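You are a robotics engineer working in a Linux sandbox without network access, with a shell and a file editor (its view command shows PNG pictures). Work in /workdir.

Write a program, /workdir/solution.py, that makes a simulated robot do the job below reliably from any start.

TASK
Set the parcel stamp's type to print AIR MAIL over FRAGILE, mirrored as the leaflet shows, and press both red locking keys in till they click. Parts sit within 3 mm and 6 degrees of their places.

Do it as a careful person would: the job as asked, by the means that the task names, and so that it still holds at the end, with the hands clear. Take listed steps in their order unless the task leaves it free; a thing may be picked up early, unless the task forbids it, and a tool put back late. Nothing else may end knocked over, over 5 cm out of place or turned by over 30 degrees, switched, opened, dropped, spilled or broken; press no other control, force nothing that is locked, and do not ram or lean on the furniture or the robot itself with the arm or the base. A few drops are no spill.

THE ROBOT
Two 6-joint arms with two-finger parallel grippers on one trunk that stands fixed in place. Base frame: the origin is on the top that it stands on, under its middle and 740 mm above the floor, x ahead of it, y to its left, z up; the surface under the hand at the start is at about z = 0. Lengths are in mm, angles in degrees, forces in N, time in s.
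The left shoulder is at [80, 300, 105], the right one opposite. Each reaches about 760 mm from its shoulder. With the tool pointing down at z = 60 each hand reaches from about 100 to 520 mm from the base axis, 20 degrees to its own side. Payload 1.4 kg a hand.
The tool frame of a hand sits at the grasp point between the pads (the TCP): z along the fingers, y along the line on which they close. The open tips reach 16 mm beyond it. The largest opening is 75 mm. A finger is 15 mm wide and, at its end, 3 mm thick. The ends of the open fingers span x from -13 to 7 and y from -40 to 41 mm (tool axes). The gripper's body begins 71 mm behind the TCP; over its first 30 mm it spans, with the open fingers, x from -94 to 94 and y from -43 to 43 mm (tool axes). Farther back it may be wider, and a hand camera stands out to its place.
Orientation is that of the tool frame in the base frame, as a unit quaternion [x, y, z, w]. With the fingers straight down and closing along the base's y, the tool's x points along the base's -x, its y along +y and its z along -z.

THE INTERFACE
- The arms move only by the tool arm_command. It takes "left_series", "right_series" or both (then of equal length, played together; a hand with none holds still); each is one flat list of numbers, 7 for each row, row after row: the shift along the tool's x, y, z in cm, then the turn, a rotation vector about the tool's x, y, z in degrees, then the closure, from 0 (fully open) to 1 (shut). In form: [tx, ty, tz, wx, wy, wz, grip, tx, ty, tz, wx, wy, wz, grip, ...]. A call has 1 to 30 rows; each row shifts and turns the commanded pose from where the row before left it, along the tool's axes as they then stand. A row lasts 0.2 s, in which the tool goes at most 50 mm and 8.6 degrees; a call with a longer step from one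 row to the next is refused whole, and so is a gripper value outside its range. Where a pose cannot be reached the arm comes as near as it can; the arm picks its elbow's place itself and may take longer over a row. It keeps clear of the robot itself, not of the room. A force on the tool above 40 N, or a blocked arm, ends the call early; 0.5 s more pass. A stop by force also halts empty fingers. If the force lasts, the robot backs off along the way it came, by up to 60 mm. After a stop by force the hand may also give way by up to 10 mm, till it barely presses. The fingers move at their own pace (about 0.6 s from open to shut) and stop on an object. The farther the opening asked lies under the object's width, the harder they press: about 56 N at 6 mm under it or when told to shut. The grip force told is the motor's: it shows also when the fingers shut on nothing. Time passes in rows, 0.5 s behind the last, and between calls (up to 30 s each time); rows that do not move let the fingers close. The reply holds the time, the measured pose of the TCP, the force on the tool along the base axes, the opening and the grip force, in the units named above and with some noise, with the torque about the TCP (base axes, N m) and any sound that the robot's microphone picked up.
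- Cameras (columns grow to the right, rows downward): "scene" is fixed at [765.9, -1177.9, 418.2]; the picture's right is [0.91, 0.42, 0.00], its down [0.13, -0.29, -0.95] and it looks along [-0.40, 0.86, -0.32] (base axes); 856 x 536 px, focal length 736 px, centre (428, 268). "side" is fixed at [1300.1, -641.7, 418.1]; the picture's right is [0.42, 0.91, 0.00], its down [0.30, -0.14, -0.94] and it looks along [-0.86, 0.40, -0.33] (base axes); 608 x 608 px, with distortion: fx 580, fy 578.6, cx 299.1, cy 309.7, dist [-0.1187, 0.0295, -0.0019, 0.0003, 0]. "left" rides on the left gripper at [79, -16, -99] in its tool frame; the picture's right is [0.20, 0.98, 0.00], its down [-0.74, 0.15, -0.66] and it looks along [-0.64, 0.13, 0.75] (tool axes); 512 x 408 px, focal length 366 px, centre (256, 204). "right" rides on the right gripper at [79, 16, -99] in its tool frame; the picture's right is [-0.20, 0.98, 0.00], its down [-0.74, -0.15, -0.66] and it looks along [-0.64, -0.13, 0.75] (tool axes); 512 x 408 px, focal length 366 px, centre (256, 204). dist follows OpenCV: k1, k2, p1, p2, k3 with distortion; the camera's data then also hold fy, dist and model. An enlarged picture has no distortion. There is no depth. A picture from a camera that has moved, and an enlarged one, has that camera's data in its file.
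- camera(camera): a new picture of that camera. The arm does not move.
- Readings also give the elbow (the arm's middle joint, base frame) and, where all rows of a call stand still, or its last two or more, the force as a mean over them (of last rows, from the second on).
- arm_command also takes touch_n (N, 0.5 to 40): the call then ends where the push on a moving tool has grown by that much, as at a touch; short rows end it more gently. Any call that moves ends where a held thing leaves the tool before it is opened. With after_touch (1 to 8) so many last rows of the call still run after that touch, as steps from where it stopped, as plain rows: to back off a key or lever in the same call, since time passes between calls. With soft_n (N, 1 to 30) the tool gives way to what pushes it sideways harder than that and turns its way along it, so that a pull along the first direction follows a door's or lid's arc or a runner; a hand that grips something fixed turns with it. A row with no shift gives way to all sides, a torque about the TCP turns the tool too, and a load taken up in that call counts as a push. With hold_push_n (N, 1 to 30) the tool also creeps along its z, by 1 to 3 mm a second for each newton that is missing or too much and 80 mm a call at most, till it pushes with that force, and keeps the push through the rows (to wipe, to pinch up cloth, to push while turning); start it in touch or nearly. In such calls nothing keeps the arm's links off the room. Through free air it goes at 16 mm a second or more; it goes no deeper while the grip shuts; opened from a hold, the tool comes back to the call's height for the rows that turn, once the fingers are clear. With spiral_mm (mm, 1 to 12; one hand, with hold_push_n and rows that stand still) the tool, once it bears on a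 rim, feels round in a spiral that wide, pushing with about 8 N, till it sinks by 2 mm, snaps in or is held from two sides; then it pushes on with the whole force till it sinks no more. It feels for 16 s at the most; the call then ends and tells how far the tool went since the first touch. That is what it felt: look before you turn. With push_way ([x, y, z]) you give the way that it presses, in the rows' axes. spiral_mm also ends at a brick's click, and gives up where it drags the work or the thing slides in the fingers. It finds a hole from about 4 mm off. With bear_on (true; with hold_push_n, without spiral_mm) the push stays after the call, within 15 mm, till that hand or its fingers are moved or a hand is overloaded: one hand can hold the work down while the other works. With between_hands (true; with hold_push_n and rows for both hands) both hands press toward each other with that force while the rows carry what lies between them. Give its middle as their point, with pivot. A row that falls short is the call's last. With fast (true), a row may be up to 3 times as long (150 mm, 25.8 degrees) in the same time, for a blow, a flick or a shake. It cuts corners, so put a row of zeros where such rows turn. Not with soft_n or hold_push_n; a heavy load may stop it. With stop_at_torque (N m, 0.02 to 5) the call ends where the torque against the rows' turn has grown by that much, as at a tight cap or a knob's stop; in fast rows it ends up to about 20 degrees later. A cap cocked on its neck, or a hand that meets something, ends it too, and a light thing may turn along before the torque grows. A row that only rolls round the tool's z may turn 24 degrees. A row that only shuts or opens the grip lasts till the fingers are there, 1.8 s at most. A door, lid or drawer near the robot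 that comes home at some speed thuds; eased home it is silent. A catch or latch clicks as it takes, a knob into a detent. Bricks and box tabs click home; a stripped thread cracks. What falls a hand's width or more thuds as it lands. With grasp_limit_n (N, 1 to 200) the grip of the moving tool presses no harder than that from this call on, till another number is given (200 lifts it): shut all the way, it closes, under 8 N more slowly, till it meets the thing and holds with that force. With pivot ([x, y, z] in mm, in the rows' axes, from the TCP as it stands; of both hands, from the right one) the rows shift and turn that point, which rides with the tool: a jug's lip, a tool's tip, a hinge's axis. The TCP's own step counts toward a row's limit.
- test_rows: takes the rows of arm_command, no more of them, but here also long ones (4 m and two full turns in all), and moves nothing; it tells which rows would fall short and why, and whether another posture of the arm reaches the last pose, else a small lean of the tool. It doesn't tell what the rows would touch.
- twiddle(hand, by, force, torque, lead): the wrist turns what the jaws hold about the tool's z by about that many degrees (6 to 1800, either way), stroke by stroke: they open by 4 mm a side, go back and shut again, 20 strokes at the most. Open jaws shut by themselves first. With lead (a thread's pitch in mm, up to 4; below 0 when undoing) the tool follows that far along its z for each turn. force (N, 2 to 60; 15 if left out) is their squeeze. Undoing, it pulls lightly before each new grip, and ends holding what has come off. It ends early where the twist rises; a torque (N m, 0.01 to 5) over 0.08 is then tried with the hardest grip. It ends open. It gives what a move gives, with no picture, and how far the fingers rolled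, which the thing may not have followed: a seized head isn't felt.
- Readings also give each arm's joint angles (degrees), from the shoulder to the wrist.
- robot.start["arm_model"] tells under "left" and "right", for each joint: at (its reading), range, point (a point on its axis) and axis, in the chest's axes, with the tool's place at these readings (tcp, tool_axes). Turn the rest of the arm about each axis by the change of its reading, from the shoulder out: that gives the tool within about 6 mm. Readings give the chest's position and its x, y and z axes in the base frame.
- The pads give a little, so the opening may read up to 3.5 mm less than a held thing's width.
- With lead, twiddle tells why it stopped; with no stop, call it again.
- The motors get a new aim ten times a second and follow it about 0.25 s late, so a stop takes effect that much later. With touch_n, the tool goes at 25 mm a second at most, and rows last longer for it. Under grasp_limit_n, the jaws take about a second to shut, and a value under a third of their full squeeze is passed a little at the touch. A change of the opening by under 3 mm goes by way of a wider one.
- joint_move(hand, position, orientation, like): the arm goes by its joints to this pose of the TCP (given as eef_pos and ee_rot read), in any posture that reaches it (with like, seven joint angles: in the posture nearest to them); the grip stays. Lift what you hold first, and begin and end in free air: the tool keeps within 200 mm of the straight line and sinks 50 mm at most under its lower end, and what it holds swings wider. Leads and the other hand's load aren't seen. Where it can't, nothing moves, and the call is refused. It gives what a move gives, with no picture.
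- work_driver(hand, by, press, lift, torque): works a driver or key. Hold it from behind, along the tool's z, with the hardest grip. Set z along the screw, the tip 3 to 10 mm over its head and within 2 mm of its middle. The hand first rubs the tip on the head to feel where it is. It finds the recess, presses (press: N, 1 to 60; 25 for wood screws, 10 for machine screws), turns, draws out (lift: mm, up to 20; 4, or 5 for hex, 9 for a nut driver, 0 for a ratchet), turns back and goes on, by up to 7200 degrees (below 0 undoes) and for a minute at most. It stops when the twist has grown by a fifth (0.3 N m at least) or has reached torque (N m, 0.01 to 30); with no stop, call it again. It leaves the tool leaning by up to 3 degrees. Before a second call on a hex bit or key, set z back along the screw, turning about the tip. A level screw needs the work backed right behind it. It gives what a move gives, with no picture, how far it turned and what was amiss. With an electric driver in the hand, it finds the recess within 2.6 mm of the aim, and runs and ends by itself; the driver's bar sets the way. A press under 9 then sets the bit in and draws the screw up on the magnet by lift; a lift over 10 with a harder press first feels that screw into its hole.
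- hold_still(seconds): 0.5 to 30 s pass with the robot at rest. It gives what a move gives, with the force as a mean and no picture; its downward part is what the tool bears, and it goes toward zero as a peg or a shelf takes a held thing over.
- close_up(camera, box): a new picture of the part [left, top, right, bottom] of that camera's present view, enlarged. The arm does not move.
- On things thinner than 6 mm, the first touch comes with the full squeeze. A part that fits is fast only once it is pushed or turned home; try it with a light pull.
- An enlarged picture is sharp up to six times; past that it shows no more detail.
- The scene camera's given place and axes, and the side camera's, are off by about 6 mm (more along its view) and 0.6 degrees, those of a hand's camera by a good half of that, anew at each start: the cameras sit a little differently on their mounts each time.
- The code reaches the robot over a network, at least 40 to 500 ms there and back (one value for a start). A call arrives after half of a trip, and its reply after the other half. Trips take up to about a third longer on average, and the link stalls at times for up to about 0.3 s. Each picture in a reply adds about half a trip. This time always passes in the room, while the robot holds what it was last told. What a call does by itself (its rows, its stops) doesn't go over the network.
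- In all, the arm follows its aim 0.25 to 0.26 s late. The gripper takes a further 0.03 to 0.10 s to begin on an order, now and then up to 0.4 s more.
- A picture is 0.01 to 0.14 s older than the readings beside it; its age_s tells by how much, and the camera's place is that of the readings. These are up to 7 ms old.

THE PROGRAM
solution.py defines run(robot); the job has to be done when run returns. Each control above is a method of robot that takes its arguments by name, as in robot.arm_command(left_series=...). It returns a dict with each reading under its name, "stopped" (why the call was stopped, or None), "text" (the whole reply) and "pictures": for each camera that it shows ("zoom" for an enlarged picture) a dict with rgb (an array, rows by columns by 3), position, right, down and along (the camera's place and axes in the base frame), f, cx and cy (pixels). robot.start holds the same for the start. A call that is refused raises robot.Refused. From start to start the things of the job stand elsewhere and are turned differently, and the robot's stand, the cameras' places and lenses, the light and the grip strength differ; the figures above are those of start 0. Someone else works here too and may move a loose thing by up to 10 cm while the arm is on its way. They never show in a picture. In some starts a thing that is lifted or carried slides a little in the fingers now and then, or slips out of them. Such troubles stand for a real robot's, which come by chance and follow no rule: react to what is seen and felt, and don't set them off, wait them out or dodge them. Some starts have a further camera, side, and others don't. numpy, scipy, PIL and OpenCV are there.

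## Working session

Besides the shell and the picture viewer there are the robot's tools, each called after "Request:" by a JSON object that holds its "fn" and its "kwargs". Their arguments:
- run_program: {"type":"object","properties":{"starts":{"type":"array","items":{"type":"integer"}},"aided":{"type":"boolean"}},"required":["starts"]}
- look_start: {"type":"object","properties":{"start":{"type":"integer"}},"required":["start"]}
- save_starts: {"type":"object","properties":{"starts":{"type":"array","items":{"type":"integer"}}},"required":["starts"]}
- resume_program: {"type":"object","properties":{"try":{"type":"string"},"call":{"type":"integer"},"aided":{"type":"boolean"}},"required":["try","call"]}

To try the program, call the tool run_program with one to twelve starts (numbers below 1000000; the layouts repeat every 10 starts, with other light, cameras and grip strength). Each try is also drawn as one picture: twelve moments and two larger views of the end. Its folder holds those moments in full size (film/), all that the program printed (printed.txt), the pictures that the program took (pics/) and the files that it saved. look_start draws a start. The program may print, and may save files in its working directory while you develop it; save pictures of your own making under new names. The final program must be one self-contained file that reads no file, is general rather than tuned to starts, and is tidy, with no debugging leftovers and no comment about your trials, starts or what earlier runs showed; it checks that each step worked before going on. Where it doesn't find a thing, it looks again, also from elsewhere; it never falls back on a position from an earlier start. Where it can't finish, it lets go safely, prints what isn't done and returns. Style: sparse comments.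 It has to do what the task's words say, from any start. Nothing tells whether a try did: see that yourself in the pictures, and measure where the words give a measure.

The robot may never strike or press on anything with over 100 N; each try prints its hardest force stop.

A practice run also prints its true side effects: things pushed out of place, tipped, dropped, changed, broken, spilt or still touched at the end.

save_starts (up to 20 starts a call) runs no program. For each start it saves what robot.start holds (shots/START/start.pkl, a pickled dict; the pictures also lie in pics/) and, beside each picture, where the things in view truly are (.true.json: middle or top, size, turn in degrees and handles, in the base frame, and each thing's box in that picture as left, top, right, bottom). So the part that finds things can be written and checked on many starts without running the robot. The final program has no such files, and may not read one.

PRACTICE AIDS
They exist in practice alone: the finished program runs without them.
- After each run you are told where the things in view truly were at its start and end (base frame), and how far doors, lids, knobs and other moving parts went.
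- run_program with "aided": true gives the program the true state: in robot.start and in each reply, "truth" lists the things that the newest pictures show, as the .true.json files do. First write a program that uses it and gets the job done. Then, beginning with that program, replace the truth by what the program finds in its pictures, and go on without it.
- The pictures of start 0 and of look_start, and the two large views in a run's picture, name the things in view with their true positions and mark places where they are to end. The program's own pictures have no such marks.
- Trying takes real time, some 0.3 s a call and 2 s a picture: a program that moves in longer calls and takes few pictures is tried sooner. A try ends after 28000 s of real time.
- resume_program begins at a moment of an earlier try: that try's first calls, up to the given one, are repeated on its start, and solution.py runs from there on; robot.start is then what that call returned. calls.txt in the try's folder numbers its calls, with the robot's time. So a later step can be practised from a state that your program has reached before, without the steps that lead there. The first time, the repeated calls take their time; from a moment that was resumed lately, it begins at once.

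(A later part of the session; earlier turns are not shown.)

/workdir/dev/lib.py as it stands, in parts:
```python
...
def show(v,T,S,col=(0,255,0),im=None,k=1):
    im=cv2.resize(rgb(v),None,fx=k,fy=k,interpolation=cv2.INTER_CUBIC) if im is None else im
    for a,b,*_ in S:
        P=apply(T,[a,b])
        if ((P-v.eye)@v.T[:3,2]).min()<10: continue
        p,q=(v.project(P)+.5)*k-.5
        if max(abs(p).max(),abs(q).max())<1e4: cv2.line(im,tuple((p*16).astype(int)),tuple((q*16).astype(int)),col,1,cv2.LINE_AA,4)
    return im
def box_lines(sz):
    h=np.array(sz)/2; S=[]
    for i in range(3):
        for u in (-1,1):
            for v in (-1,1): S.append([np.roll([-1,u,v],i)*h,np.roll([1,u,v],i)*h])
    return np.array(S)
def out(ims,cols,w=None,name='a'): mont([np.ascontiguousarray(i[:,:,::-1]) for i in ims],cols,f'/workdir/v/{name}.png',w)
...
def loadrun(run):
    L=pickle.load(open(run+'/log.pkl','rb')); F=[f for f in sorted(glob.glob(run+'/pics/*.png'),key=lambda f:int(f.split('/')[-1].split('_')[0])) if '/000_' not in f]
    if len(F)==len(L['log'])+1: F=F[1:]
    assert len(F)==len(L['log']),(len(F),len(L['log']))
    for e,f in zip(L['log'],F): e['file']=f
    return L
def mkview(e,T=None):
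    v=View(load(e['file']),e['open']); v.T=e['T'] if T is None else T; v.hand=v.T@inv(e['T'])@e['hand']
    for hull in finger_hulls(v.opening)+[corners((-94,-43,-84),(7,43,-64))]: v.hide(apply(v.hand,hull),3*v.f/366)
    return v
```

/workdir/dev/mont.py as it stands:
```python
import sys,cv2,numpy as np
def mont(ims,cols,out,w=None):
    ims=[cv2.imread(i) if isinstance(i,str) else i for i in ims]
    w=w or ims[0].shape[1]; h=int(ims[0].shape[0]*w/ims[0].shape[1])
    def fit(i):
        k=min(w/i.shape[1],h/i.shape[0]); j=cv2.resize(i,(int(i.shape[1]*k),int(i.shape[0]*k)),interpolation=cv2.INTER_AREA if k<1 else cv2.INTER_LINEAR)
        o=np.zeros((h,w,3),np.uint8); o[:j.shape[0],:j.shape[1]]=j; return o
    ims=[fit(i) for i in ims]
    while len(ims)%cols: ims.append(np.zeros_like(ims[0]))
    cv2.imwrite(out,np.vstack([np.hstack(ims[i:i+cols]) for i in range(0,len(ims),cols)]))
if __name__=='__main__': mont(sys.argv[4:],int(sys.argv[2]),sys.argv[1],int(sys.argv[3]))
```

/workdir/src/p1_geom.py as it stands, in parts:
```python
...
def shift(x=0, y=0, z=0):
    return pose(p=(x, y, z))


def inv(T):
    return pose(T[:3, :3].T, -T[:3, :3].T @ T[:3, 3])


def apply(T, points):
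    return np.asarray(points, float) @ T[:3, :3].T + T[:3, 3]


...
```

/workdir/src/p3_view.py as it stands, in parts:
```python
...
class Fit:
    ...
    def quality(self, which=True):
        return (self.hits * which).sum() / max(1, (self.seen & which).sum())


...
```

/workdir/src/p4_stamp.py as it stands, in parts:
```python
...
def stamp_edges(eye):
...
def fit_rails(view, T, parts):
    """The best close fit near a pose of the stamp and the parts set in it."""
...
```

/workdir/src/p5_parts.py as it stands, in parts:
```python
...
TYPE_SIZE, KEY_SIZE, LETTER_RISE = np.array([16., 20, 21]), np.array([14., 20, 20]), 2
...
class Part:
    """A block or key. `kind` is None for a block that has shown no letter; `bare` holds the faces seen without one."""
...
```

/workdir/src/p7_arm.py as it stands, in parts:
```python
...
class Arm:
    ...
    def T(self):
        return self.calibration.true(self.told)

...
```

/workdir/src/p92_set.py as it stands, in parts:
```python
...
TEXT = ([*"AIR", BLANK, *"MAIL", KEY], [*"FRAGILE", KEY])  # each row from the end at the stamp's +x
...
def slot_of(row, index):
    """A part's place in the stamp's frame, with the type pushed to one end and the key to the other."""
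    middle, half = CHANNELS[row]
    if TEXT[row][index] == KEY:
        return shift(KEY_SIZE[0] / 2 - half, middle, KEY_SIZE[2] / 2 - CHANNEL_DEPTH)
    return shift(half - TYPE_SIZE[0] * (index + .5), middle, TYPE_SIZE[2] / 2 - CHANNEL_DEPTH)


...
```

```bash
cd /workdir; cat src/p5_parts.py; sed -n 1,30p src/p4_stamp.py; cat src/p6_room.py
```

```text
# ---------------------------------------------------------------- type blocks and keys

# A part's frame lies in the middle of its body: x along the row, y toward its letter's head, z out of its face.
KEY, BLANK = "key", "blank"
TYPE_SIZE, KEY_SIZE, LETTER_RISE = np.array([16., 20, 21]), np.array([14., 20, 20]), 2
ANY_TILT = (8, 8, 5, 8, 8, 8)
HALO = .1  # a part's colour seems to reach this far beyond it
BEVEL, PLATE = [(-.3, 0), (0, -.3)], [(0, -.3), (-.35, .35)]  # profiles of edges
TYPE_FOOT, KEY_FOOT = [(-1, 0), (0, -1.5)], [(-1.4, 0), (0, -2.3)]
SPINE, BOWL = [(1, -1), (1, 1)], [(1, 1), (-.2, 1), (-.8, .78), (-1, .45), (-.8, .13), (-.2, -.05), (1, -.05)]
STROKES = {  # mirrored, as on the type; T, Y and P are spares
    "A": [[(-1.04, -1), (0, 1), (1.04, -1)], [(-.7, -.38), (.7, -.38)]],
    "E": [[(-.92, 1), (.92, 1), (.92, -1), (-.92, -1)], [(.92, 0), (-.5, 0)]],
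    "F": [[(-.92, 1), (.92, 1), (.92, -1)], [(.92, 0), (-.5, 0)]],
    "G": [[(-.9, .52), (-.55, .87), (0, 1), (.55, .87), (.93, .45), (1.04, 0), (.93, -.45), (.55, -.87), (0, -1),
           (-.55, -.87), (-.95, -.5), (-.95, -.12), (-.1, -.12)]],
    "I": [[(0, -1), (0, 1)]],
    "L": [[(-.92, -1), (.92, -1), (.92, 1)]],
    "M": [[(1.16, -1), (1.16, 1), (0, -.4), (-1.16, 1), (-1.16, -1)]],
    "P": [SPINE, BOWL],
    "R": [SPINE, BOWL, [(0, -.05), (-1, -1)]],
    "T": [[(0, -1), (0, 1)], [(-1.1, 1), (1.1, 1)]],
    "Y": [[(0, -1), (0, 0)], [(-1.05, 1), (0, 0), (1.05, 1)]]}
LETTER_HALF, STROKE_WIDTH = np.array([4.5, 6.6]), 2


def size_of(kind):
    return KEY_SIZE if kind == KEY else TYPE_SIZE


def face_corners(size, axis, side):
    return np.roll([(side, -1, -1), (side, 1, -1), (side, 1, 1), (side, -1, 1)], axis, 1) * size / 2


def facing_sides(size, eye, least=0.):
    return [(axis, side) for axis in range(3) for side in (-1, 1) if side * eye[axis] - size[axis] / 2 > least * norm(eye)]


def foot_of(size):
    return KEY_FOOT if size is KEY_SIZE else TYPE_FOOT


def cuboid_edges(size, lettered):
    profiles = {(2, -1): foot_of(size), (2, 1): PLATE if lettered else BEVEL}

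    def edges(eye):
        wide, found = facing_sides(size, eye, .08 if size is KEY_SIZE else 0), []  # a key's gloss hides grazed faces
        for first, second in itertools.combinations(itertools.product(range(3), (-1, 1)), 2):
            (a, s), (b, t), shown = first, second, [first in wide, second in wide]
            if a == b or not any(shown):
                continue
            across = np.eye(3)[[a, b]] * [[s], [t]]
            corner = across.sum(0) * (size / 2 + HALO)
            sight = across @ (eye - corner) / norm(across @ (eye - corner))
            profile = np.array(profiles.get(second, BEVEL))
            outward = sight[::-1] * np.where(shown, -1, 1)
            offset, bare = profile[(profile @ outward).argmax()], across[1 - shown.index(True)]
            if lettered and second == (2, 1) and shown[1]:
                if sight[0] < -.55:
                    continue  # the letter stands out over this edge
                offset, bare = ((-.3, 0), across[1]) if sight[0] > .15 else (offset, UNKNOWN)
            elif all(shown):
                if abs(sight).min() < .2 or second == (2, -1):
                    continue
                offset, bare = profile.mean(0), UNKNOWN
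            along = np.eye(3)[3 - a - b] * (size / 2 - 1.5)
            found.append((corner + offset @ across - along, corner + offset @ across + along, bare))
        return np.array(found, float)
    return edges


def part_colours(view, white):
    """How much each pixel looks like a block's bare side, and like a key."""
    red, yellow, _ = view.tint(white)
    tan = np.clip((yellow - .07) / .08, 0, 1) * np.clip((.6 * yellow + .08 - red) / .06, 0, 1)
    return tan, np.clip((red - abs(yellow) - .3) / .15, 0, 1)


def turned_faces(faces, turn):
    return {(int(abs(turn[axis]).argmax()), int(side * turn[axis].sum())) for axis, side in faces}


class Part:
    """A block or key. `kind` is None for a block that has shown no letter; `bare` holds the faces seen without one."""

    def __init__(self, kind, T):
        self.kind, self.T, self.bare = kind, T, set()
        self.setbacks = self.looks = 0

    @property
    def size(self):
        return size_of(self.kind)

    @property
    def place(self):
        return self.T[:3, 3]

    @property
    def bottom(self):
        return self.place[2] - abs(self.T[2, :3]) @ self.size / 2

    @property
    def yaw(self):
        """The heading of its level edges, modulo 90 degrees."""
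        return heading(self.T[:, abs(self.T[2, :3]).argmin()])

    def at(self, T):
        return Part(self.kind, T)

    def box(self):
        return self.T, -self.size / 2, self.size / 2 + (0, 0, 0 if self.kind in (KEY, BLANK) else LETTER_RISE)

    def corners(self):
        return apply(self.T, corners(*self.box()[1:]))

    def frames(self):
        """The poses in which the part is just the same."""
        return [self.T @ pose(rz(turn)) for turn in ((0, 180) if self.kind in (KEY, BLANK, "I") else (0,))]

    def unseen_faces(self):
        """The normals of the faces that may still bear a letter, the most upward first."""
        faces = [side * self.T[:3, axis] for axis in (1, 2) for side in (-1, 1) if (axis, side) not in self.bare]
        return np.array(sorted(faces, key=lambda normal: -normal[2])).reshape(-1, 3)

    def face_toward(self, way):
        """Takes that side for its face which looks most nearly this way."""
        turn = max((rx(roll).round() for roll in (0, 90, 180, 270)), key=lambda R: way @ self.T[:3, :3] @ R[:, 2])
        self.T, self.bare = self.T @ pose(turn), turned_faces(self.bare, turn)

    def adopt(self, reading):
        """Takes over a new reading, and keeps what is known of hidden faces if it lies as before."""
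        turn = (reading.T[:3, :3].T @ self.T[:3, :3]).round()
        same = abs(turn[0, 0]) == 1 and norm(turn @ turn.T - np.eye(3)) < .1
        shown = turned_faces(reading.bare, turn)
        if reading.kind in (None, KEY) and same and (self.kind in (None, BLANK, KEY) or (2, 1) not in shown):
            self.T, self.bare = reading.T @ pose(turn), self.bare | shown
        else:
            self.kind, self.T, self.bare = reading.kind, reading.T, reading.bare


def paint(canvas, uv, value):
    cv2.fillConvexPoly(canvas, (uv * 16).round().astype(np.int32), value, shift=4)


def colour_pattern(uv_of, shape, size, eye, lettered):
    """Weights that reward a part's colour on its bare faces and count it against the letter's face and the rim."""
    pattern = np.zeros(shape, np.float32)
    paint(pattern, cv2.convexHull(uv_of(corners(-size / 2 - 1.5, size / 2 + 1.5)).astype(np.float32))[:, 0], -.5)
    for face in facing_sides(size, eye):
        paint(pattern, uv_of(face_corners(size, *face)), -1 if lettered and face == (2, 1) else 2)
    return pattern


def resting_turns(is_key, leaning):
    """The ways in which a part may lie: its turn, whether a letter shows, and the headings to try."""
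    if leaning:
        rests = [(turn(a), False) for turn in (rx, ry, lambda a: ry(90) @ rz(a)) for a in (20, 45, 70)]
        if not is_key:
            rests += [(turn(a), True) for turn in (rx, ry) for a in (20, 45, 70, 110)]
            rests += [(ry(90) @ rz(a), True) for a in (20, 45, 70, 110, 135, 160)]
        return [(rest, lettered, np.arange(0, 360, 15)) for rest, lettered in rests]
    rests = [(np.eye(3), False, 180), (ry(90), False, 90 if is_key else 180)]
    if not is_key:
        rests += [(rx(90), False, 180), (np.eye(3), True, 180), (ry(90), True, 360), (rx(90), True, 360)]
    return [(rest, lettered, np.arange(0, period, 7.5)) for rest, lettered, period in rests]


def rough_poses(view, colour, seed, level, is_key, reach, leaning=False):
    """Poses (with whether a letter shows) of a part resting at some level near a point, by its colour alone."""
    size, fine, half = size_of(KEY if is_key else None), 1.7, 36
    middle = view.project(seed)
    seed = view.on_level(middle, level + 10)
    ratio, span = view.scale(seed) / fine, half + int(reach * fine)
    grid = middle + np.moveaxis(np.mgrid[-span:span + 1, -span:span + 1][::-1], 0, -1) * ratio
    patch = .5 + sample(cv2.GaussianBlur((colour - .5) * view.free, (0, 0), ratio / 2), grid)
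    found = []
    for rest, lettered, turns in resting_turns(is_key, leaning):
        tries = []
        for turn in turns:
            T = pose(rz(turn) @ rest, seed)
            eye = apply(inv(T), view.eye)
            if lettered and (2, 1) not in facing_sides(size, eye):
                continue
            pattern = colour_pattern(lambda points: half + (view.project(apply(T, points)) - middle) / ratio,
                                     (2 * half + 1,) * 2, size, eye, lettered)
            _, score, _, at = cv2.minMaxLoc(cv2.matchTemplate(patch, pattern, cv2.TM_CCORR) - float((pattern == 2).sum()))
            T[:3, 3] = view.on_level(middle + (np.array(at) + half - span) * ratio, level + abs(rest[2]) @ size / 2)
            tries.append((score, turn, T))
        tries.sort(key=lambda t: -t[0])
        others = [t for t in tries if abs(wrap(t[1] - tries[0][1], turns[1] * len(turns))) > 25]
        found += [(score, T, lettered) for score, _, T in tries[:1] + others[:1]]
    found.sort(key=lambda f: -f[0])
    return [(T, lettered) for score, T, lettered in found[:14] if score > max(0, .7 * found[0][0] - 30)]


def colour_match(view, colour, T, size, lettered):
    pattern = colour_pattern(lambda points: view.project(apply(T, points)), colour.shape, size,
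                             apply(inv(T), view.eye), lettered) * view.free
    bare = (pattern == 2).sum()
    return ((pattern * colour).sum() - bare) / (bare + 15 * view.scale(T[:3, 3]) ** 2)


def spill(view, colour, T, size):
    """How much of a part's colour lies in a ring around it."""
    points, px = apply(T, corners(-size / 2, size / 2)), view.scale(T[:3, 3])
    ring = (view.outline(points, 6 * px) - view.outline(points, 2 * px)) * view.free
    return (colour * ring).sum() / max(1, ring.sum())


def face_picture(view, T):
    """The brightness of a block's face at the letter's height, four pixels to the mm, x to the right and y up."""
    y, x = np.mgrid[9.5:-9.6:-.25, -7.5:7.6:.25]
    return sample(view.log[..., 1], view.project(apply(T, np.dstack([x, y, 0 * x + TYPE_SIZE[2] / 2 + LETTER_RISE / 2]))))


def fit_cuboid(view, colour, T, size, lettered, doubt=(8, 8, 5, .6, .6, 8), axes=np.eye(3)):
    px = view.scale(T[:3, 3])
    return Fit(view, T, cuboid_edges(size, lettered), [max(2.5, px * mm) for mm in (2.5, 1.6, 1.1, .8, .7)], 1.2,
               doubt, axes, max(1, .3 * px), cv2.GaussianBlur(colour, (0, 0), 1.5))


def read_letter(view, T):
    """The letter on a block's face and the block's pose with y toward the letter's head; None if unclear."""
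    face = np.exp(face_picture(view, T))
    eye = apply(inv(T), view.eye) - (0, 0, TYPE_SIZE[2] / 2)
    sweep = np.clip(eye[:2] / max(eye[2], 1), -3, 3) * LETTER_RISE / 2
    readings = []
    for letter, strokes in STROKES.items():
        for way in (1,) if letter == "I" else (1, -1):
            drawn = np.ones((71, 55), np.float32)
            for stroke, along in itertools.product(strokes, np.linspace(-1, 1, 5)):
                uv = (way * np.array(stroke) * LETTER_HALF + along * sweep) * (4, -4) + (27, 35)
                cv2.polylines(drawn, [(uv * 16).round().astype(np.int32)], False, 0, int(4 * STROKE_WIDTH), shift=4)
            match = cv2.matchTemplate(face, cv2.GaussianBlur(drawn, (0, 0), 1.2), cv2.TM_CCOEFF_NORMED).max()
            readings.append((match, letter, way))
    (best, letter, way), (second, _, _) = sorted(readings)[:-3:-1]
    ink, ground = np.percentile(face[8:-8, 8:-8], (8, 92))
    in_sight = view.sees(apply(T, face_corners(TYPE_SIZE * (.7, .8, 1), 2, 1))).all() and eye[2] > .35 * norm(eye)
    if in_sight and best > .78 and best - second > .05 and ink < .6 * ground:
        return letter, T @ pose(rz(90 - 90 * way))
    return None


def read_part(view, white, seed, level, is_key, expected, leaning=False):
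    """The part that best explains a close-up near a point, or None. It takes less to confirm an expected one."""
    colour, size = part_colours(view, white)[is_key], size_of(KEY if is_key else None)
    best, found = (1.15, .9)[expected] + .2 * leaning, None
    for T, lettered in rough_poses(view, colour, seed, level, is_key, 12 if expected else 16, leaning):
        fit = fit_cuboid(view, colour, T, size, lettered)
        if leaning:
            fit = fit_cuboid(view, colour, fit_cuboid(view, colour, T, size, lettered, ANY_TILT).T, size, lettered, ANY_TILT)
        elif fit.quality() < .8 and level > 3:  # it may rest on a rib or a rail
            tilted = fit_cuboid(view, colour, T, size, lettered, ANY_TILT)
            fit = tilted if tilted.quality() > max(.75, fit.quality() + .15) else fit
        letter = read_letter(view, fit.T) if lettered else None
        score = fit.quality() + colour_match(view, colour, fit.T, size, lettered) + (.25 if letter else -.1 * lettered)
        if score > best and fit.seen.mean() > .6 and (letter or fit.quality() - spill(view, colour, fit.T, size) > .55):
            best, found = score, Part(*letter or (KEY if is_key else None, fit.T))
            for face in facing_sides(size, apply(inv(found.T), view.eye), .25):
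                points = apply(found.T, face_corners(size - 4 * (1 - np.eye(3)[face[0]]), *face))
                points = np.vstack([points, (points + points.mean(0)) / 2, points.mean(0)])
                if (sample(colour * view.free, view.project(points)) > .5).mean() > .8:
                    found.bare.add(face)
    return found


def find_foot(view, white, part):
    """The pose of a key or a blank, rolled so that its chamfered foot lies where the picture shows it."""
    colour, px = cv2.GaussianBlur(part_colours(view, white)[part.kind == KEY], (0, 0), 1.5), view.scale(part.place)

    def merit(T):
        fit = Fit(view, T, cuboid_edges(part.size, False), [max(2.5, px * mm) for mm in (2, 1.4, 1, .7, .5)], 1.2,
                  (4, 4, 4, 1, 1, 3), near=max(.7, .15 * px), colour=colour)
        return fit.quality() + .08 * (T is part.T) - .1 * (T[2, 2] < -.5)

    return max([part.T] + [part.T @ pose(rx(roll)) for roll in (90, 180, 270)], key=merit)


def fit_held(view, white, part):
    """The pose of a part between the fingers, in the tool's frame, and how well that explains the picture."""
    colour, lettered, best = part_colours(view, white)[part.kind == KEY], part.kind in STROKES, (0, part.T)
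    axes = view.hand[:3, :3] @ ry(heading(-view.hand[2, 2::-2]))  # z the way in which it may have slid
    clear = copy.copy(view)
    clear.free = np.ones_like(view.free)
    clear.screen = Boxes([(view.hand @ shift(y=side * (view.opening / 2 + 5)), (-33, -5.3, -60), (7.3, 5.3, 17))
                          for side in (-1, 1)])
    for slide, pitch in sorted(itertools.product((0, -4, 4, -8, 8), (0, -16, 16)), key=np.count_nonzero):
        T = shift(*slide * axes[:, 2]) @ view.hand @ pose(ry(pitch) @ part.T[:3, :3], part.place * (1, 0, 1))
        fit = fit_cuboid(clear, colour, T, part.size, lettered, (.8, .5, 5, .3, 2, .3), axes)
        score = fit.quality() + colour_match(view, colour, fit.T, part.size, lettered)
        if score > best[0] + .1:
            best = score, inv(view.hand) @ fit.T
        if score > 1.65:
            break
    return best[::-1]


# ---------------------------------------------------------------- the stamp and the leaflet

# The stamp's frame lies in the middle of its top: x along the rows, y toward the long row.
STAMP_TOP, STAMP_HALF = 76, (85.3, 40)
CHANNEL_DEPTH, CHANNEL_WIDTH = 8, 20.8
CHAMFERS = (2, 1.2)  # of the middle rail and the outer ones
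CHANNELS = ((20, 72.6), (-20, 64.4))  # middle line, half length
STAMP_BOXES = (((-85.5, -40, -20), (85.5, 40, 0)), ((-99, -53, -STAMP_TOP), (99, 53, -10)))
LEAFLET_HALF, LEAFLET_HEIGHT, LEAFLET_LEAN = 210, 300, 60
UNKNOWN = (0, 0, 0)


def stamp_edges(eye):
    (length, width), edges = STAMP_HALF, []
    for s in (-1, 1):
        edges += [((-length, s * width, 0), (length, s * width, 0), UNKNOWN),
                  ((s * length, -width, 0), (s * length, width, 0), UNKNOWN)]
        for middle, half in CHANNELS:
            y = middle + s * CHANNEL_WIDTH / 2
            for a, b, inward in np.array([((-half, y, 0), (half, y, 0), (0, -s, 0)),
                                          ((s * half, middle - 9, 0), (s * half, middle + 9, 0), (-s, 0, 0))]):
                edges.append((a, b, inward))
                if (eye - a) @ inward > .25 * eye[2]:
                    trim, floor = 3 * (b - a) / norm(b - a), (0, 0, -CHANNEL_DEPTH)
                    edges.append((a + trim + floor, b - trim + floor, -inward))
    return np.array(edges, float)




# ---------------------------------------------------------------- keeping clear of things

def hand_balls(opening):
    """Balls (x, y, z, radius) in the tool's frame that stand for the hand."""
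    balls = []
    for z in (16, 12, 8, 4, 0, -5, -10, -16, -23, -30, -37, -44, -51):
        back = np.interp(z, (-51, -46, -35, 16), (-94, -70, -52, -4))
        thick = np.interp(z, (-45, -15, 0, 16), (25, 10, 6, 3))
        for x in np.linspace(back, 7, 4 if z > -10 else 6):
            balls += [(x, side * (opening / 2 + out), z, 0) for side in (-1, 1) for out in (0, thick)]
    wide = max(43, opening / 2 + 28)
    balls += [(x, y, -72, 12) for x in np.linspace(-85, -2, 6) for y in np.linspace(9 - wide, wide - 9, 6)]
    balls += [(-44, 0, z, 31) for z in (-100, -125)] + [(86, 17, -109, 19)]
    balls += [(x, x / 5, -112, 9) for x in (0, 15, 30, 45, 60)]
    return np.array(balls, float)


def arm_balls(points, axes):
    elbow, knuckle, wrist = points[2:5]
    balls = [(*(elbow + t * (knuckle - elbow)), 48) for t in np.linspace(0, 1, 7)]
    return np.array(balls + [(*(wrist - d * axes[4]), 38) for d in (-10, 20, 50)])


class Boxes:
    """Things in the way, each as (pose, low corner, high corner)."""

    def __init__(self, boxes, floor=0.):
        self.boxes, self.floor = boxes, floor
        frames = np.array([inv(T @ pose(p=np.add(lo, hi) / 2)) for T, lo, hi in boxes])
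        self.turns, self.shifts = frames[:, :3, :3].transpose(0, 2, 1), frames[:, None, :3, 3]
        self.halves = np.array([np.subtract(hi, lo) / 2 for _, lo, hi in boxes])[:, None]

    def distance(self, points):
        beyond = abs(points @ self.turns + self.shifts) - self.halves
        return (norm(np.maximum(beyond, 0), axis=2) + np.minimum(beyond.max(2), 0)).min(0)

    def screens(self, eye, points):
        """Which of the points are hidden from the eye."""
        start = eye[None] @ self.turns + self.shifts
        way = points @ self.turns + self.shifts - start + 1e-9
        a, b = (-self.halves - start) / way, (self.halves - start) / way
        enter, leave = np.minimum(a, b).max(2), np.maximum(a, b).min(2)
        return ((enter < leave) & (enter < 1) & (leave > 0)).any(0)

    def clearance(self, q, balls):
        """The room left at these joint angles, in mm; the bulky parts must keep 4 mm more than the fingertips."""
        T, points, axes = chain(q)
        hand = np.c_[apply(T, balls[:, :3]), balls[:, 3] + np.interp(balls[:, 2], (-50, -10), (4, 0))]
        every = np.vstack([hand, arm_balls(points, axes)])
        upper_arm = points[1] + np.outer(np.linspace(0, 1, 9), points[2] - points[1])
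        own = (norm(hand[:, None, :3] - upper_arm, axis=2).min(1) - hand[:, 3]).min() - 35
        return min(own, (np.minimum(self.distance(every[:, :3]), every[:, 2] - self.floor) - every[:, 3]).min())


def robot_boxes():
    boxes = [(shift(), (-51, -51, 0), (51, 51, 55)), (pose(ry(-13)), (-32, -32, 0), (32, 32, 480)),
             (shift(60, 300), (-150, -55, 60), (70, 55, 640)), (shift(60, 300), (0, -75, 320), (260, 75, 640))]
    for side in (-300, 300):
        boxes += [(shift(60, side), (-36, -100, 0), (36, 100, 20)), (shift(60, side), (-38, -38, 0), (38, 38, 75))]
    return boxes


def leaflet_boxes(T, half=LEAFLET_HALF):
    return [(T @ pose(rx(LEAFLET_LEAN)), (-half, -2, -8), (half, LEAFLET_HEIGHT + 5, 3)),
            (T, (-.75 * half, 65, 0), (.75 * half, 200, 110))]


def joint_steps(a, b, mm=40, degrees=7.5):
    """Joint angles from a to b, so close together that the tool can go from each to the next in one row."""
    count = max(1, math.ceil(abs(b - a).max() / degrees))
    while True:
        steps = np.linspace(a, b, count + 1)
        poses = [fk(q) for q in steps]
        worst = (np.array([gap(A, B) for A, B in zip(poses, poses[1:])]) / (mm, degrees)).max()
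        if worst <= 1:
            return list(steps[1:])
        count = math.ceil(count * worst)


def line_steps(A, B, mm=40, degrees=7.5):
    distance, angle = gap(A, B)
    move, count = twist(A, B), max(1, math.ceil(max(distance / mm, angle / degrees) - 1e-6))
    return [pose(rot(move[3:] * t) @ A[:3, :3], A[:3, 3] + move[:3] * t) for t in np.arange(1, count + 1) / count]
```

```bash
cd /workdir/dev; cat pics.py; python3 pics.py 039_start41 745,751,755,756,798,805 3 512
```

```text
import sys,glob,cv2
from mont import mont
run=sys.argv[1]; F=[f for f in sorted(glob.glob(f'/workdir/runs/{run}*/pics/*.png'),key=lambda f:int(f.split('/')[-1].split('_')[0])) if '/000_' not in f]
idx=[]
for a in sys.argv[2].split(','):
    idx+=list(range(int(a.split(':')[0]),int(a.split(':')[1])+1)) if ':' in a else [int(a)]
ims=[]
for i in idx:
    im=cv2.imread(F[i-1 if i>0 else i]); cv2.putText(im,str(i),(4,22),0,.8,(0,0,255),2); ims.append(im)
cols=int(sys.argv[3]) if len(sys.argv)>3 else 3
mont(ims,cols,'/workdir/v/a.png',int(sys.argv[4]) if len(sys.argv)>4 else None)Traceback (most recent call last):
  File "/workdir/dev/pics.py", line 9, in <module>
    im=cv2.imread(F[i-1 if i>0 else i]); cv2.putText(im,str(i),(4,22),0,.8,(0,0,255),2); ims.append(im)
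                  ~^^^^^^^^^^^^^^^^^^^
IndexError: list index out of range
```

View /workdir/v/a.png

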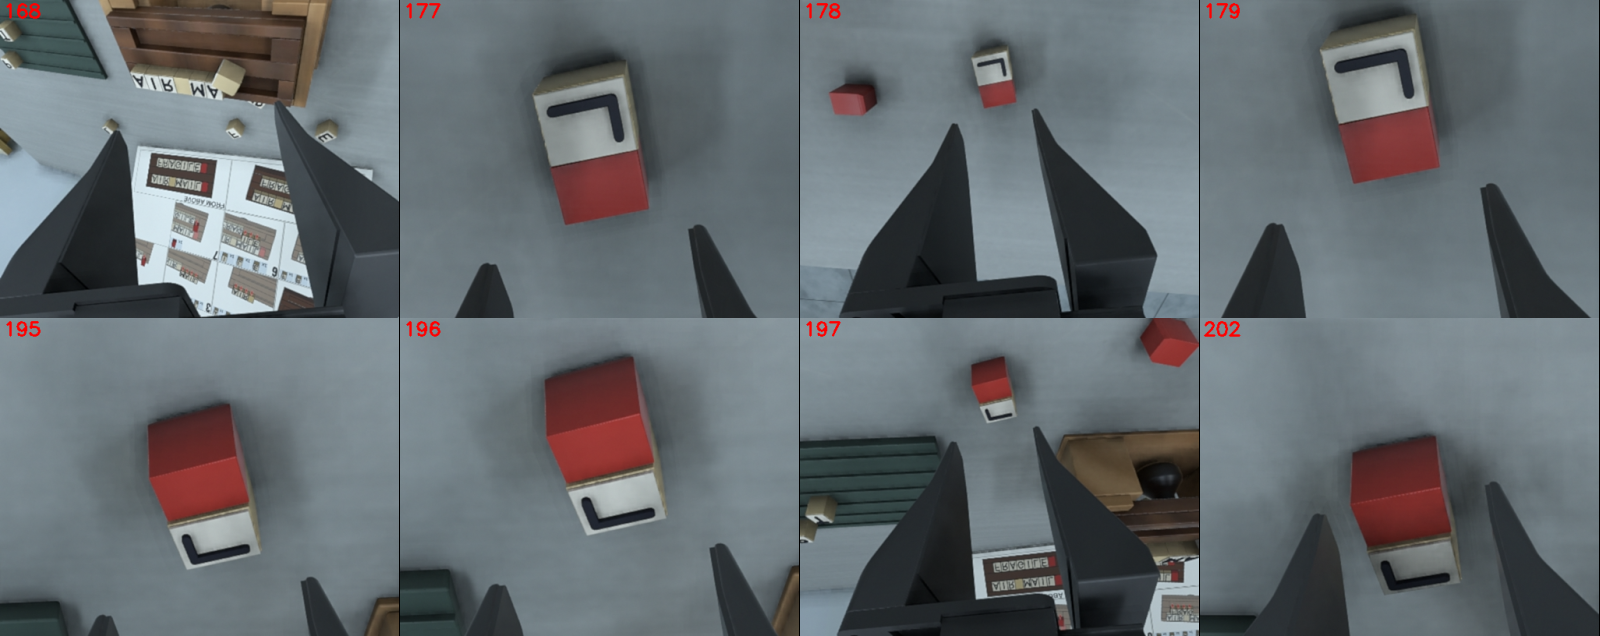

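```bash
cd /workdir/dev; python3 pics.py 039_start41 14,20,22,23,24,25,26,27 4 400
```

```text
(no output)
```

View /workdir/v/a.png

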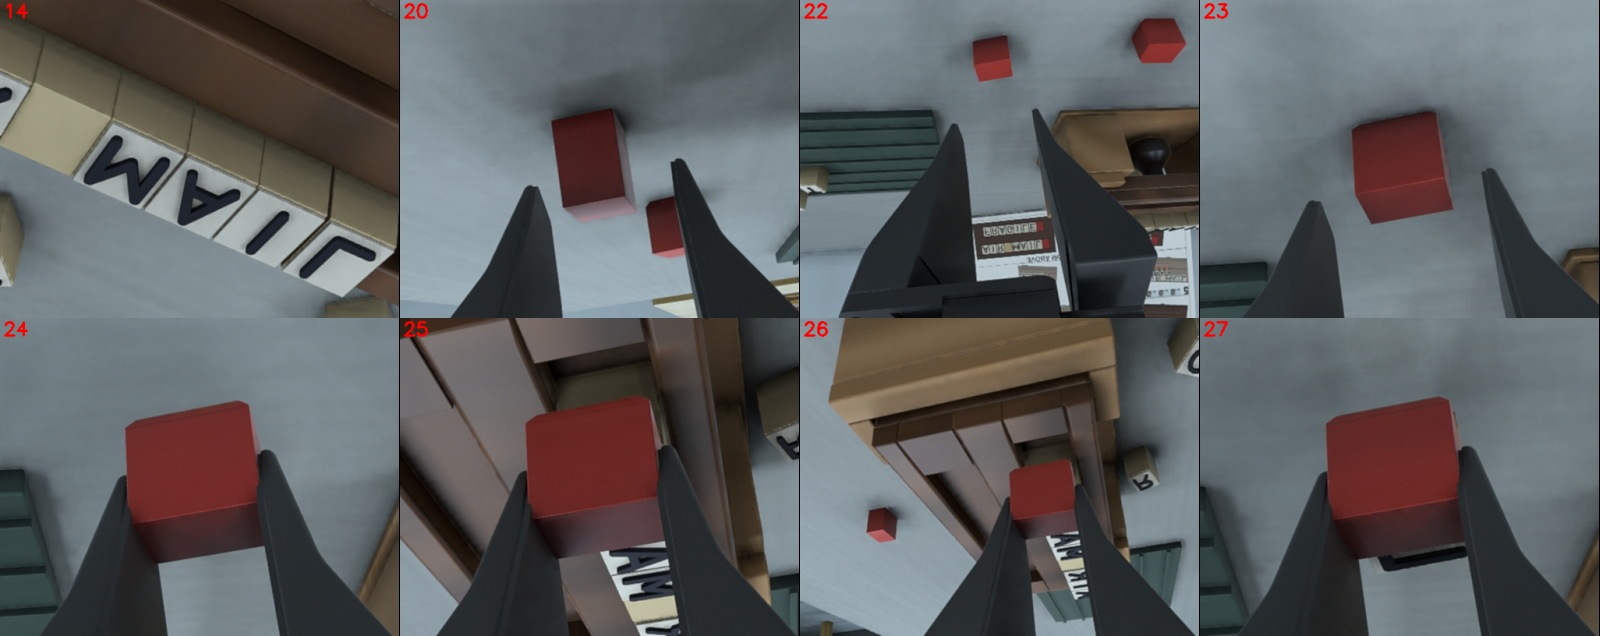

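```bash
cd /workdir/dev; cat ck.py t_rr.py; sed -n 1,80p ../src/p3_view.py; sed -n 30,120p ../src/p4_stamp.py
```

```text
from lib import *
import zlib,io
class FakeRobot:
    class Refused(Exception): pass
def loadck(path):
    class U(pickle.Unpickler):
        def persistent_load(s,n): return FakeRobot if n=='robot' else FakeRobot.Refused if n=='Refused' else None if n=='none' else globals()[n]
    obj,calls=U(io.BytesIO(zlib.decompress(open(path,'rb').read()))).load(); return obj
def pdesc(p):
    up=abs(p.T[2,:3]).argmax()
    return f"{p.kind}@{p.place.round().astype(int).tolist()} {'xyz'[up]}{'+' if p.T[2,up]>0 else '-'} yaw{heading(p.T[:,0 if up else 1]):.0f}"
from ck import *
L=loadrun('../runs/'+sys.argv[1]); ims=[]
seed=np.array(eval(sys.argv[3]),float); is_key=int(sys.argv[4])
for i in eval(sys.argv[2]):
    v=mkview(L['log'][i-1]); colour=part_colours(v,L['white'])[is_key]; size=size_of(KEY if is_key else None)
    print(i,'eye',v.eye); im=None
    for T,let in rough_poses(v,colour,seed,max(0,seed[2]-10),is_key,12):
        fit=fit_cuboid(v,colour,T,size,let)
        print('  ',T[:3,3],fit.T[:3,3],let,round(fit.quality(),2),round(colour_match(v,colour,fit.T,size,let),2),round(fit.seen.mean(),2),round(spill(v,colour,fit.T,size),2))
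        im=show(v,fit.T,box_lines(size),im=im)
    ims.append(rgb(v) if im is None else im)
out(ims,4,470,'b')


# ---------------------------------------------------------------- pictures and edge fitting

def camera_pose(picture):
    return pose(np.column_stack([picture[k] for k in ("right", "down", "along")]), picture["position"])


def sample(image, uv):
    flat = uv.reshape(-1, 2).astype(np.float32)
    grid = np.vstack([flat, np.zeros((1024 - len(flat) % 1024, 2), np.float32)]).reshape(-1, 1024, 2)
    values = cv2.remap(image, grid, None, cv2.INTER_LINEAR).reshape(-1, *image.shape[2:])
    return values[:len(flat)].reshape(uv.shape[:-1] + image.shape[2:])


class View:
    """A picture of the hand's camera; T is the camera's pose and `free` marks what nothing known hides."""

    def __init__(self, picture, opening):
        self.f, self.c = picture["f"], np.array([picture["cx"], picture["cy"]]) - .5
        self.told = self.T = camera_pose(picture)
        self.opening = opening
        self.log = np.log(cv2.GaussianBlur(picture["rgb"].astype(np.float32), (0, 0), .8) + 10)
        self.free = np.ones(self.log.shape[:2], np.uint8)
        self.screen = None  # boxes that may stand before what is fitted

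    @property
    def eye(self):
        return self.T[:3, 3]

    def project(self, points):
        d = (points - self.eye) @ self.T[:3, :3]
        return self.c + self.f * d[..., :2] / np.maximum(d[..., 2:], 1)

    def on_level(self, uv, z):
        uv = (np.asarray(uv, float) - self.c) / self.f
        ray = np.concatenate([uv, np.ones_like(uv[..., :1])], -1) @ self.T[:3, :3].T
        return self.eye + ray * (z - self.eye[2]) / np.minimum(ray[..., 2:], -1e-3)

    def scale(self, point):
        """Pixels per mm at a point."""
        return self.f / max(1, (point - self.eye) @ self.T[:3, 2])

    def outline(self, points, grow=0):
        """The mask of the convex hull of some points, grown by so many pixels."""
        mask = np.zeros_like(self.free)
        depth = (points - self.eye) @ self.T[:3, 2] - 10
        ahead, behind = points[depth > 0], points[depth <= 0]
        if len(ahead):
            share = (depth[depth > 0, None] / (depth[depth > 0, None] - depth[depth <= 0]))[..., None]
            cut = (ahead[:, None] + share * (behind - ahead[:, None])).reshape(-1, 3)
            hull = cv2.convexHull(self.project(np.vstack([ahead, cut])).round().astype(np.int32))
            cv2.fillPoly(mask, [hull], 1)
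            if grow >= 1:
                cv2.polylines(mask, [hull], True, 1, int(2 * grow))
        return mask

    def hide(self, points, grow=0):
        self.free = self.free & (1 - self.outline(points, grow))

    def sees(self, points):
        return sample(self.free.astype(np.float32), self.project(points)) > .99

    def tint(self, white):
        """Redness, yellowness and brightness of each pixel, against the table's."""
        r, g, b = np.moveaxis(self.log - white, -1, 0)
        return r - g, g - b, g


def dots(edges, step):
    """Points along edges (start, end, way to the darker side if known), with their directions and dark sides."""
    span = edges[:, 1] - edges[:, 0]
    counts = np.maximum(1, np.round(norm(span, axis=1) / step)).astype(int)
    index = np.repeat(np.arange(len(edges)), counts)
    share = np.concatenate([(np.arange(n) + .5) / n for n in counts])
    along = span / norm(span, axis=1, keepdims=True)
    return edges[index, 0] + share[:, None] * span[index], along[index], edges[index, 2]


def edge_normals(view, points, along, dark):

def rail_edges(eye):
    """The stamp as it shows from close by, where the chamfers of its rails stand out."""
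    (length, width), edges = STAMP_HALF, []
    walls = [(middle + s * CHANNEL_WIDTH / 2, -s, half) for middle, half in CHANNELS for s in (-1, 1)]
    for y, way, half in walls + [(s * width, s, length) for s in (-1, 1)]:
        chamfer = CHAMFERS[abs(y) > 20]
        lines = [(y - way * chamfer, 0, way)]
        if (eye[1] - y) * way > -.6 * eye[2]:
            lines.append((y, -chamfer, way * ((eye[1] - y) * way > 0 and half < length)))
        edges += [((-half, y, z), (half, y, z), (0, dark, 0)) for y, z, dark in lines]
    ends = stamp_edges(eye)
    return np.vstack([edges, ends[ends[:, 0, 0] == ends[:, 1, 0]]])


def fit_rails(view, T, parts):
    """The best close fit near a pose of the stamp and the parts set in it."""
    px = view.scale(view.on_level(np.array(view.free.shape[::-1]) / 2, STAMP_TOP))
    plates = [(*apply(part.T, [(x, side * 10.1, 10.9) for x in (-7, 7)]), (0, side, 0))
              for part in parts if part.kind in STROKES for side in (-1, 1)]
    points, along, dark = dots(np.vstack([rail_edges(apply(inv(T), view.eye))] + [[plate] for plate in plates]), 2.5)
    edges = np.stack([points - along, points + along, dark], 1)
    if parts:
        boxes = Boxes([(part.T, -part.size / 2 - (2, .5, 0), part.size / 2 + (2, .5, 0)) for part in parts])
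        edges = edges[~boxes.screens(apply(inv(T), view.eye), points)]
    fits = [Fit(view, T @ shift(0, y, z), lambda eye: edges, [max(2, px * mm) for mm in (1.5, 1, .7, .5)], 2.5,
                (1.2, 2, 1, .2, .2, .6), T[:3, :3], max(1, .35 * px))
            for y, z in itertools.product((0, -1.6, 1.6, -3.2, 3.2), (0, -2.5, 2.5))]
    return max(fits, key=lambda fit: fit.hits.sum() * (1 - norm(apply(inv(T), fit.T[:3, 3])[::2]) ** 2 / 400))


def stamp_merit(fit):
    across = abs(fit.along[:, 1]) > .5
    return ((fit.hits - .4 * fit.seen) * (1 + 2 * across)).sum()


def fully_seen(fit):
    across = abs(fit.along[:, 1]) > .5
    return fit.quality() > .65 and fit.quality(across) > .7 and fit.seen.mean() > .6 and fit.seen[across].mean() > .5


def wood_patch(view, white):
    """Pixels of the largest dark brown patch."""
    red, yellow, _ = view.tint(white)
    wood = ((red > .2) & (red < .9) & (yellow > 0) & (yellow < red)).astype(np.uint8) & view.free
    count, labels, stats, _ = cv2.connectedComponentsWithStats(cv2.morphologyEx(wood, cv2.MORPH_OPEN, np.ones((5, 5))))
    if count < 2:
        return np.zeros((0, 2), int)
    return np.argwhere(labels == 1 + stats[1:, cv2.CC_STAT_AREA].argmax())[:, ::-1]


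def grain_heading(view, patch):
    """The heading of the edges in a patch on the stamp's top, modulo 90 degrees."""
    gx, gy = (cv2.Sobel(view.log[..., 1], cv2.CV_32F, i, 1 - i)[patch[:, 1], patch[:, 0]] for i in (1, 0))
    size = np.hypot(gx, gy) + 1e-6
    way = view.on_level(patch + np.c_[-gy, gx] / size[:, None], STAMP_TOP) - view.on_level(patch, STAMP_TOP)
    return np.degrees(np.angle(np.minimum(size, .5) ** 2 @ np.exp(4j * np.arctan2(way[:, 1], way[:, 0])))) / 4


def search_stamp(view, guesses, span):
    """The best fit of the empty stamp within `span` mm of some guessed poses."""
    support, tries = EdgeMap(view, view.log.sum(2) * .6, 5).support, []
    grid = np.array(list(itertools.product(np.arange(-span, span + 1, 3.5), np.arange(-span, span + 1, 3.), [0])))
    for T in guesses:
        points, along, dark = (a @ T[:3, :3].T for a in dots(stamp_edges(apply(inv(T), view.eye)), 14))
        for farther in (.93, .965, 1, 1.035, 1.07):
            places = view.eye + (apply(T, grid) - view.eye) * farther
            strength, seen = support(places[:, None] + points, along, dark)
            score = (strength - .3 * seen).sum(1)
            tries.append((score.max(), pose(T[:3, :3], places[score.argmax()])))
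    tries.sort(key=lambda t: -t[0])
    fits = [Fit(view, T, stamp_edges, (8, 6, 4, 3, 2, 2), 4, [30] * 3 + [10] * 3) for _, T in tries[:2 + len(guesses)]]
    return max(fits, key=stamp_merit)


def leaflet_corners():
    """In the frame at the middle of its lower edge, x along that edge and y away from the reader."""
    up = rx(LEAFLET_LEAN)[:, 1] * LEAFLET_HEIGHT
    return np.array([(s * LEAFLET_HALF, 0, 2) + h * up for s, h in ((-1, 0), (1, 0), (1, 1), (-1, 1))])


def search_leaflet(views, stamp):
    """The leaflet's pose and the share of its outline that the pictures confirm."""
    a, b, c, d = leaflet_corners()
    outline = np.array([(a, b, (0, -1, 0)), (b, c, (1, 0, 0)), (c, d, UNKNOWN), (d, a, (-1, 0, 0))], float)
    maps = [EdgeMap(view, view.log[..., 0], 5, .02) for view in views]

    def rate(poses, edges):
        poses = np.array(poses)
        turned = [np.einsum("hij,nj->hni", poses[:, :3, :3], part) for part in dots(edges, 20)]
        turned[0] += poses[:, None, :3, 3]
```

```bash
cd /workdir/dev; cat lib.py | head -60; cat > t_gap.py <<'E'
from ck import *
L=loadrun('../runs/039_start41'); ims=[]
for i in (25,26):
    v=mkview(L['log'][i-1]); print(v.f)
v=mkview(L['log'][25])
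S=L['stamp']; parts=[Part(k,slot_of(0,i)) for i,k in enumerate(TEXT[0][:8])]
f=fit_rails(v,S,parts); print(f.quality(),apply(inv(S),f.T[:3,3]))
im=None
for dx in (0,-4):
    im=show(v,f.T@shift(dx)@parts[-1].T,box_lines(TYPE_SIZE))
    im=show(v,f.T,stamp_edges(apply(inv(f.T),v.eye))[:,:2],im=im)
    ims.append(cv2.resize(im[60:260,220:440],None,fx=3.5,fy=3.5))
out(ims,2,770,'b')
E
OMP_NUM_THREADS=1 python3 t_gap.py
```

```text
import glob,pickle,json,sys,time,os
for _f in sorted(glob.glob('/workdir/src/p[0-9]*.py')): exec(compile(open(_f).read(),_f,'exec'))
from util import load,dataset
from mont import mont
np.set_printoptions(precision=2,suppress=True,linewidth=170)
def rgb(v): return np.clip(np.exp(v.log)-10,0,255).astype(np.uint8)
def show(v,T,S,col=(0,255,0),im=None,k=1):
    im=cv2.resize(rgb(v),None,fx=k,fy=k,interpolation=cv2.INTER_CUBIC) if im is None else im
    for a,b,*_ in S:
        P=apply(T,[a,b])
        if ((P-v.eye)@v.T[:3,2]).min()<10: continue
        p,q=(v.project(P)+.5)*k-.5
        if max(abs(p).max(),abs(q).max())<1e4: cv2.line(im,tuple((p*16).astype(int)),tuple((q*16).astype(int)),col,1,cv2.LINE_AA,4)
    return im
def box_lines(sz):
    h=np.array(sz)/2; S=[]
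    for i in range(3):
        for u in (-1,1):
            for v in (-1,1): S.append([np.roll([-1,u,v],i)*h,np.roll([1,u,v],i)*h])
    return np.array(S)
def out(ims,cols,w=None,name='a'): mont([np.ascontiguousarray(i[:,:,::-1]) for i in ims],cols,f'/workdir/v/{name}.png',w)
def mask_hand(v,cal,grow=4):
    T=v.T@inv(cal.mount)
    for h in finger_hulls(v.opening)+[corners((-94,-43,-84),(7,43,-64))]: v.hide(apply(T,h),grow)
def loadrun(run):
    L=pickle.load(open(run+'/log.pkl','rb')); F=[f for f in sorted(glob.glob(run+'/pics/*.png'),key=lambda f:int(f.split('/')[-1].split('_')[0])) if '/000_' not in f]
    if len(F)==len(L['log'])+1: F=F[1:]
    assert len(F)==len(L['log']),(len(F),len(L['log']))
    for e,f in zip(L['log'],F): e['file']=f
    return L
def mkview(e,T=None):
    v=View(load(e['file']),e['open']); v.T=e['T'] if T is None else T; v.hand=v.T@inv(e['T'])@e['hand']
    for hull in finger_hulls(v.opening)+[corners((-94,-43,-84),(7,43,-64))]: v.hide(apply(v.hand,hull),3*v.f/366)
    return v
543.2
1101.5
0.0 [-0. -0.  0.]
```

View /workdir/v/b.png

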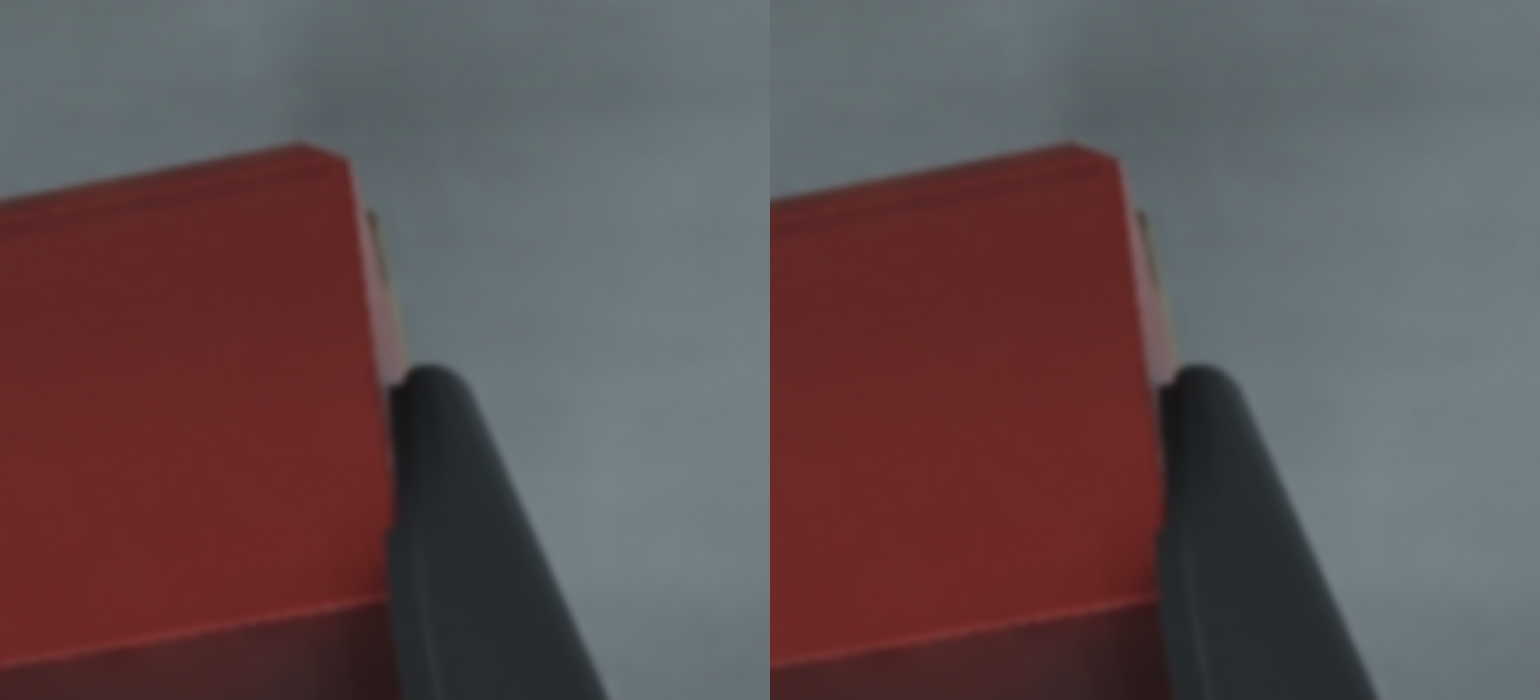

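```bash
cd /workdir/dev; sed -i "s/v=mkview(L\['log'\]\[25\])/v=mkview(L['log'][24])/" t_gap.py; OMP_NUM_THREADS=1 python3 t_gap.py
```

```text
543.2
1101.5
0.7810137378002133 [ 0.86 -0.33  0.18]
```

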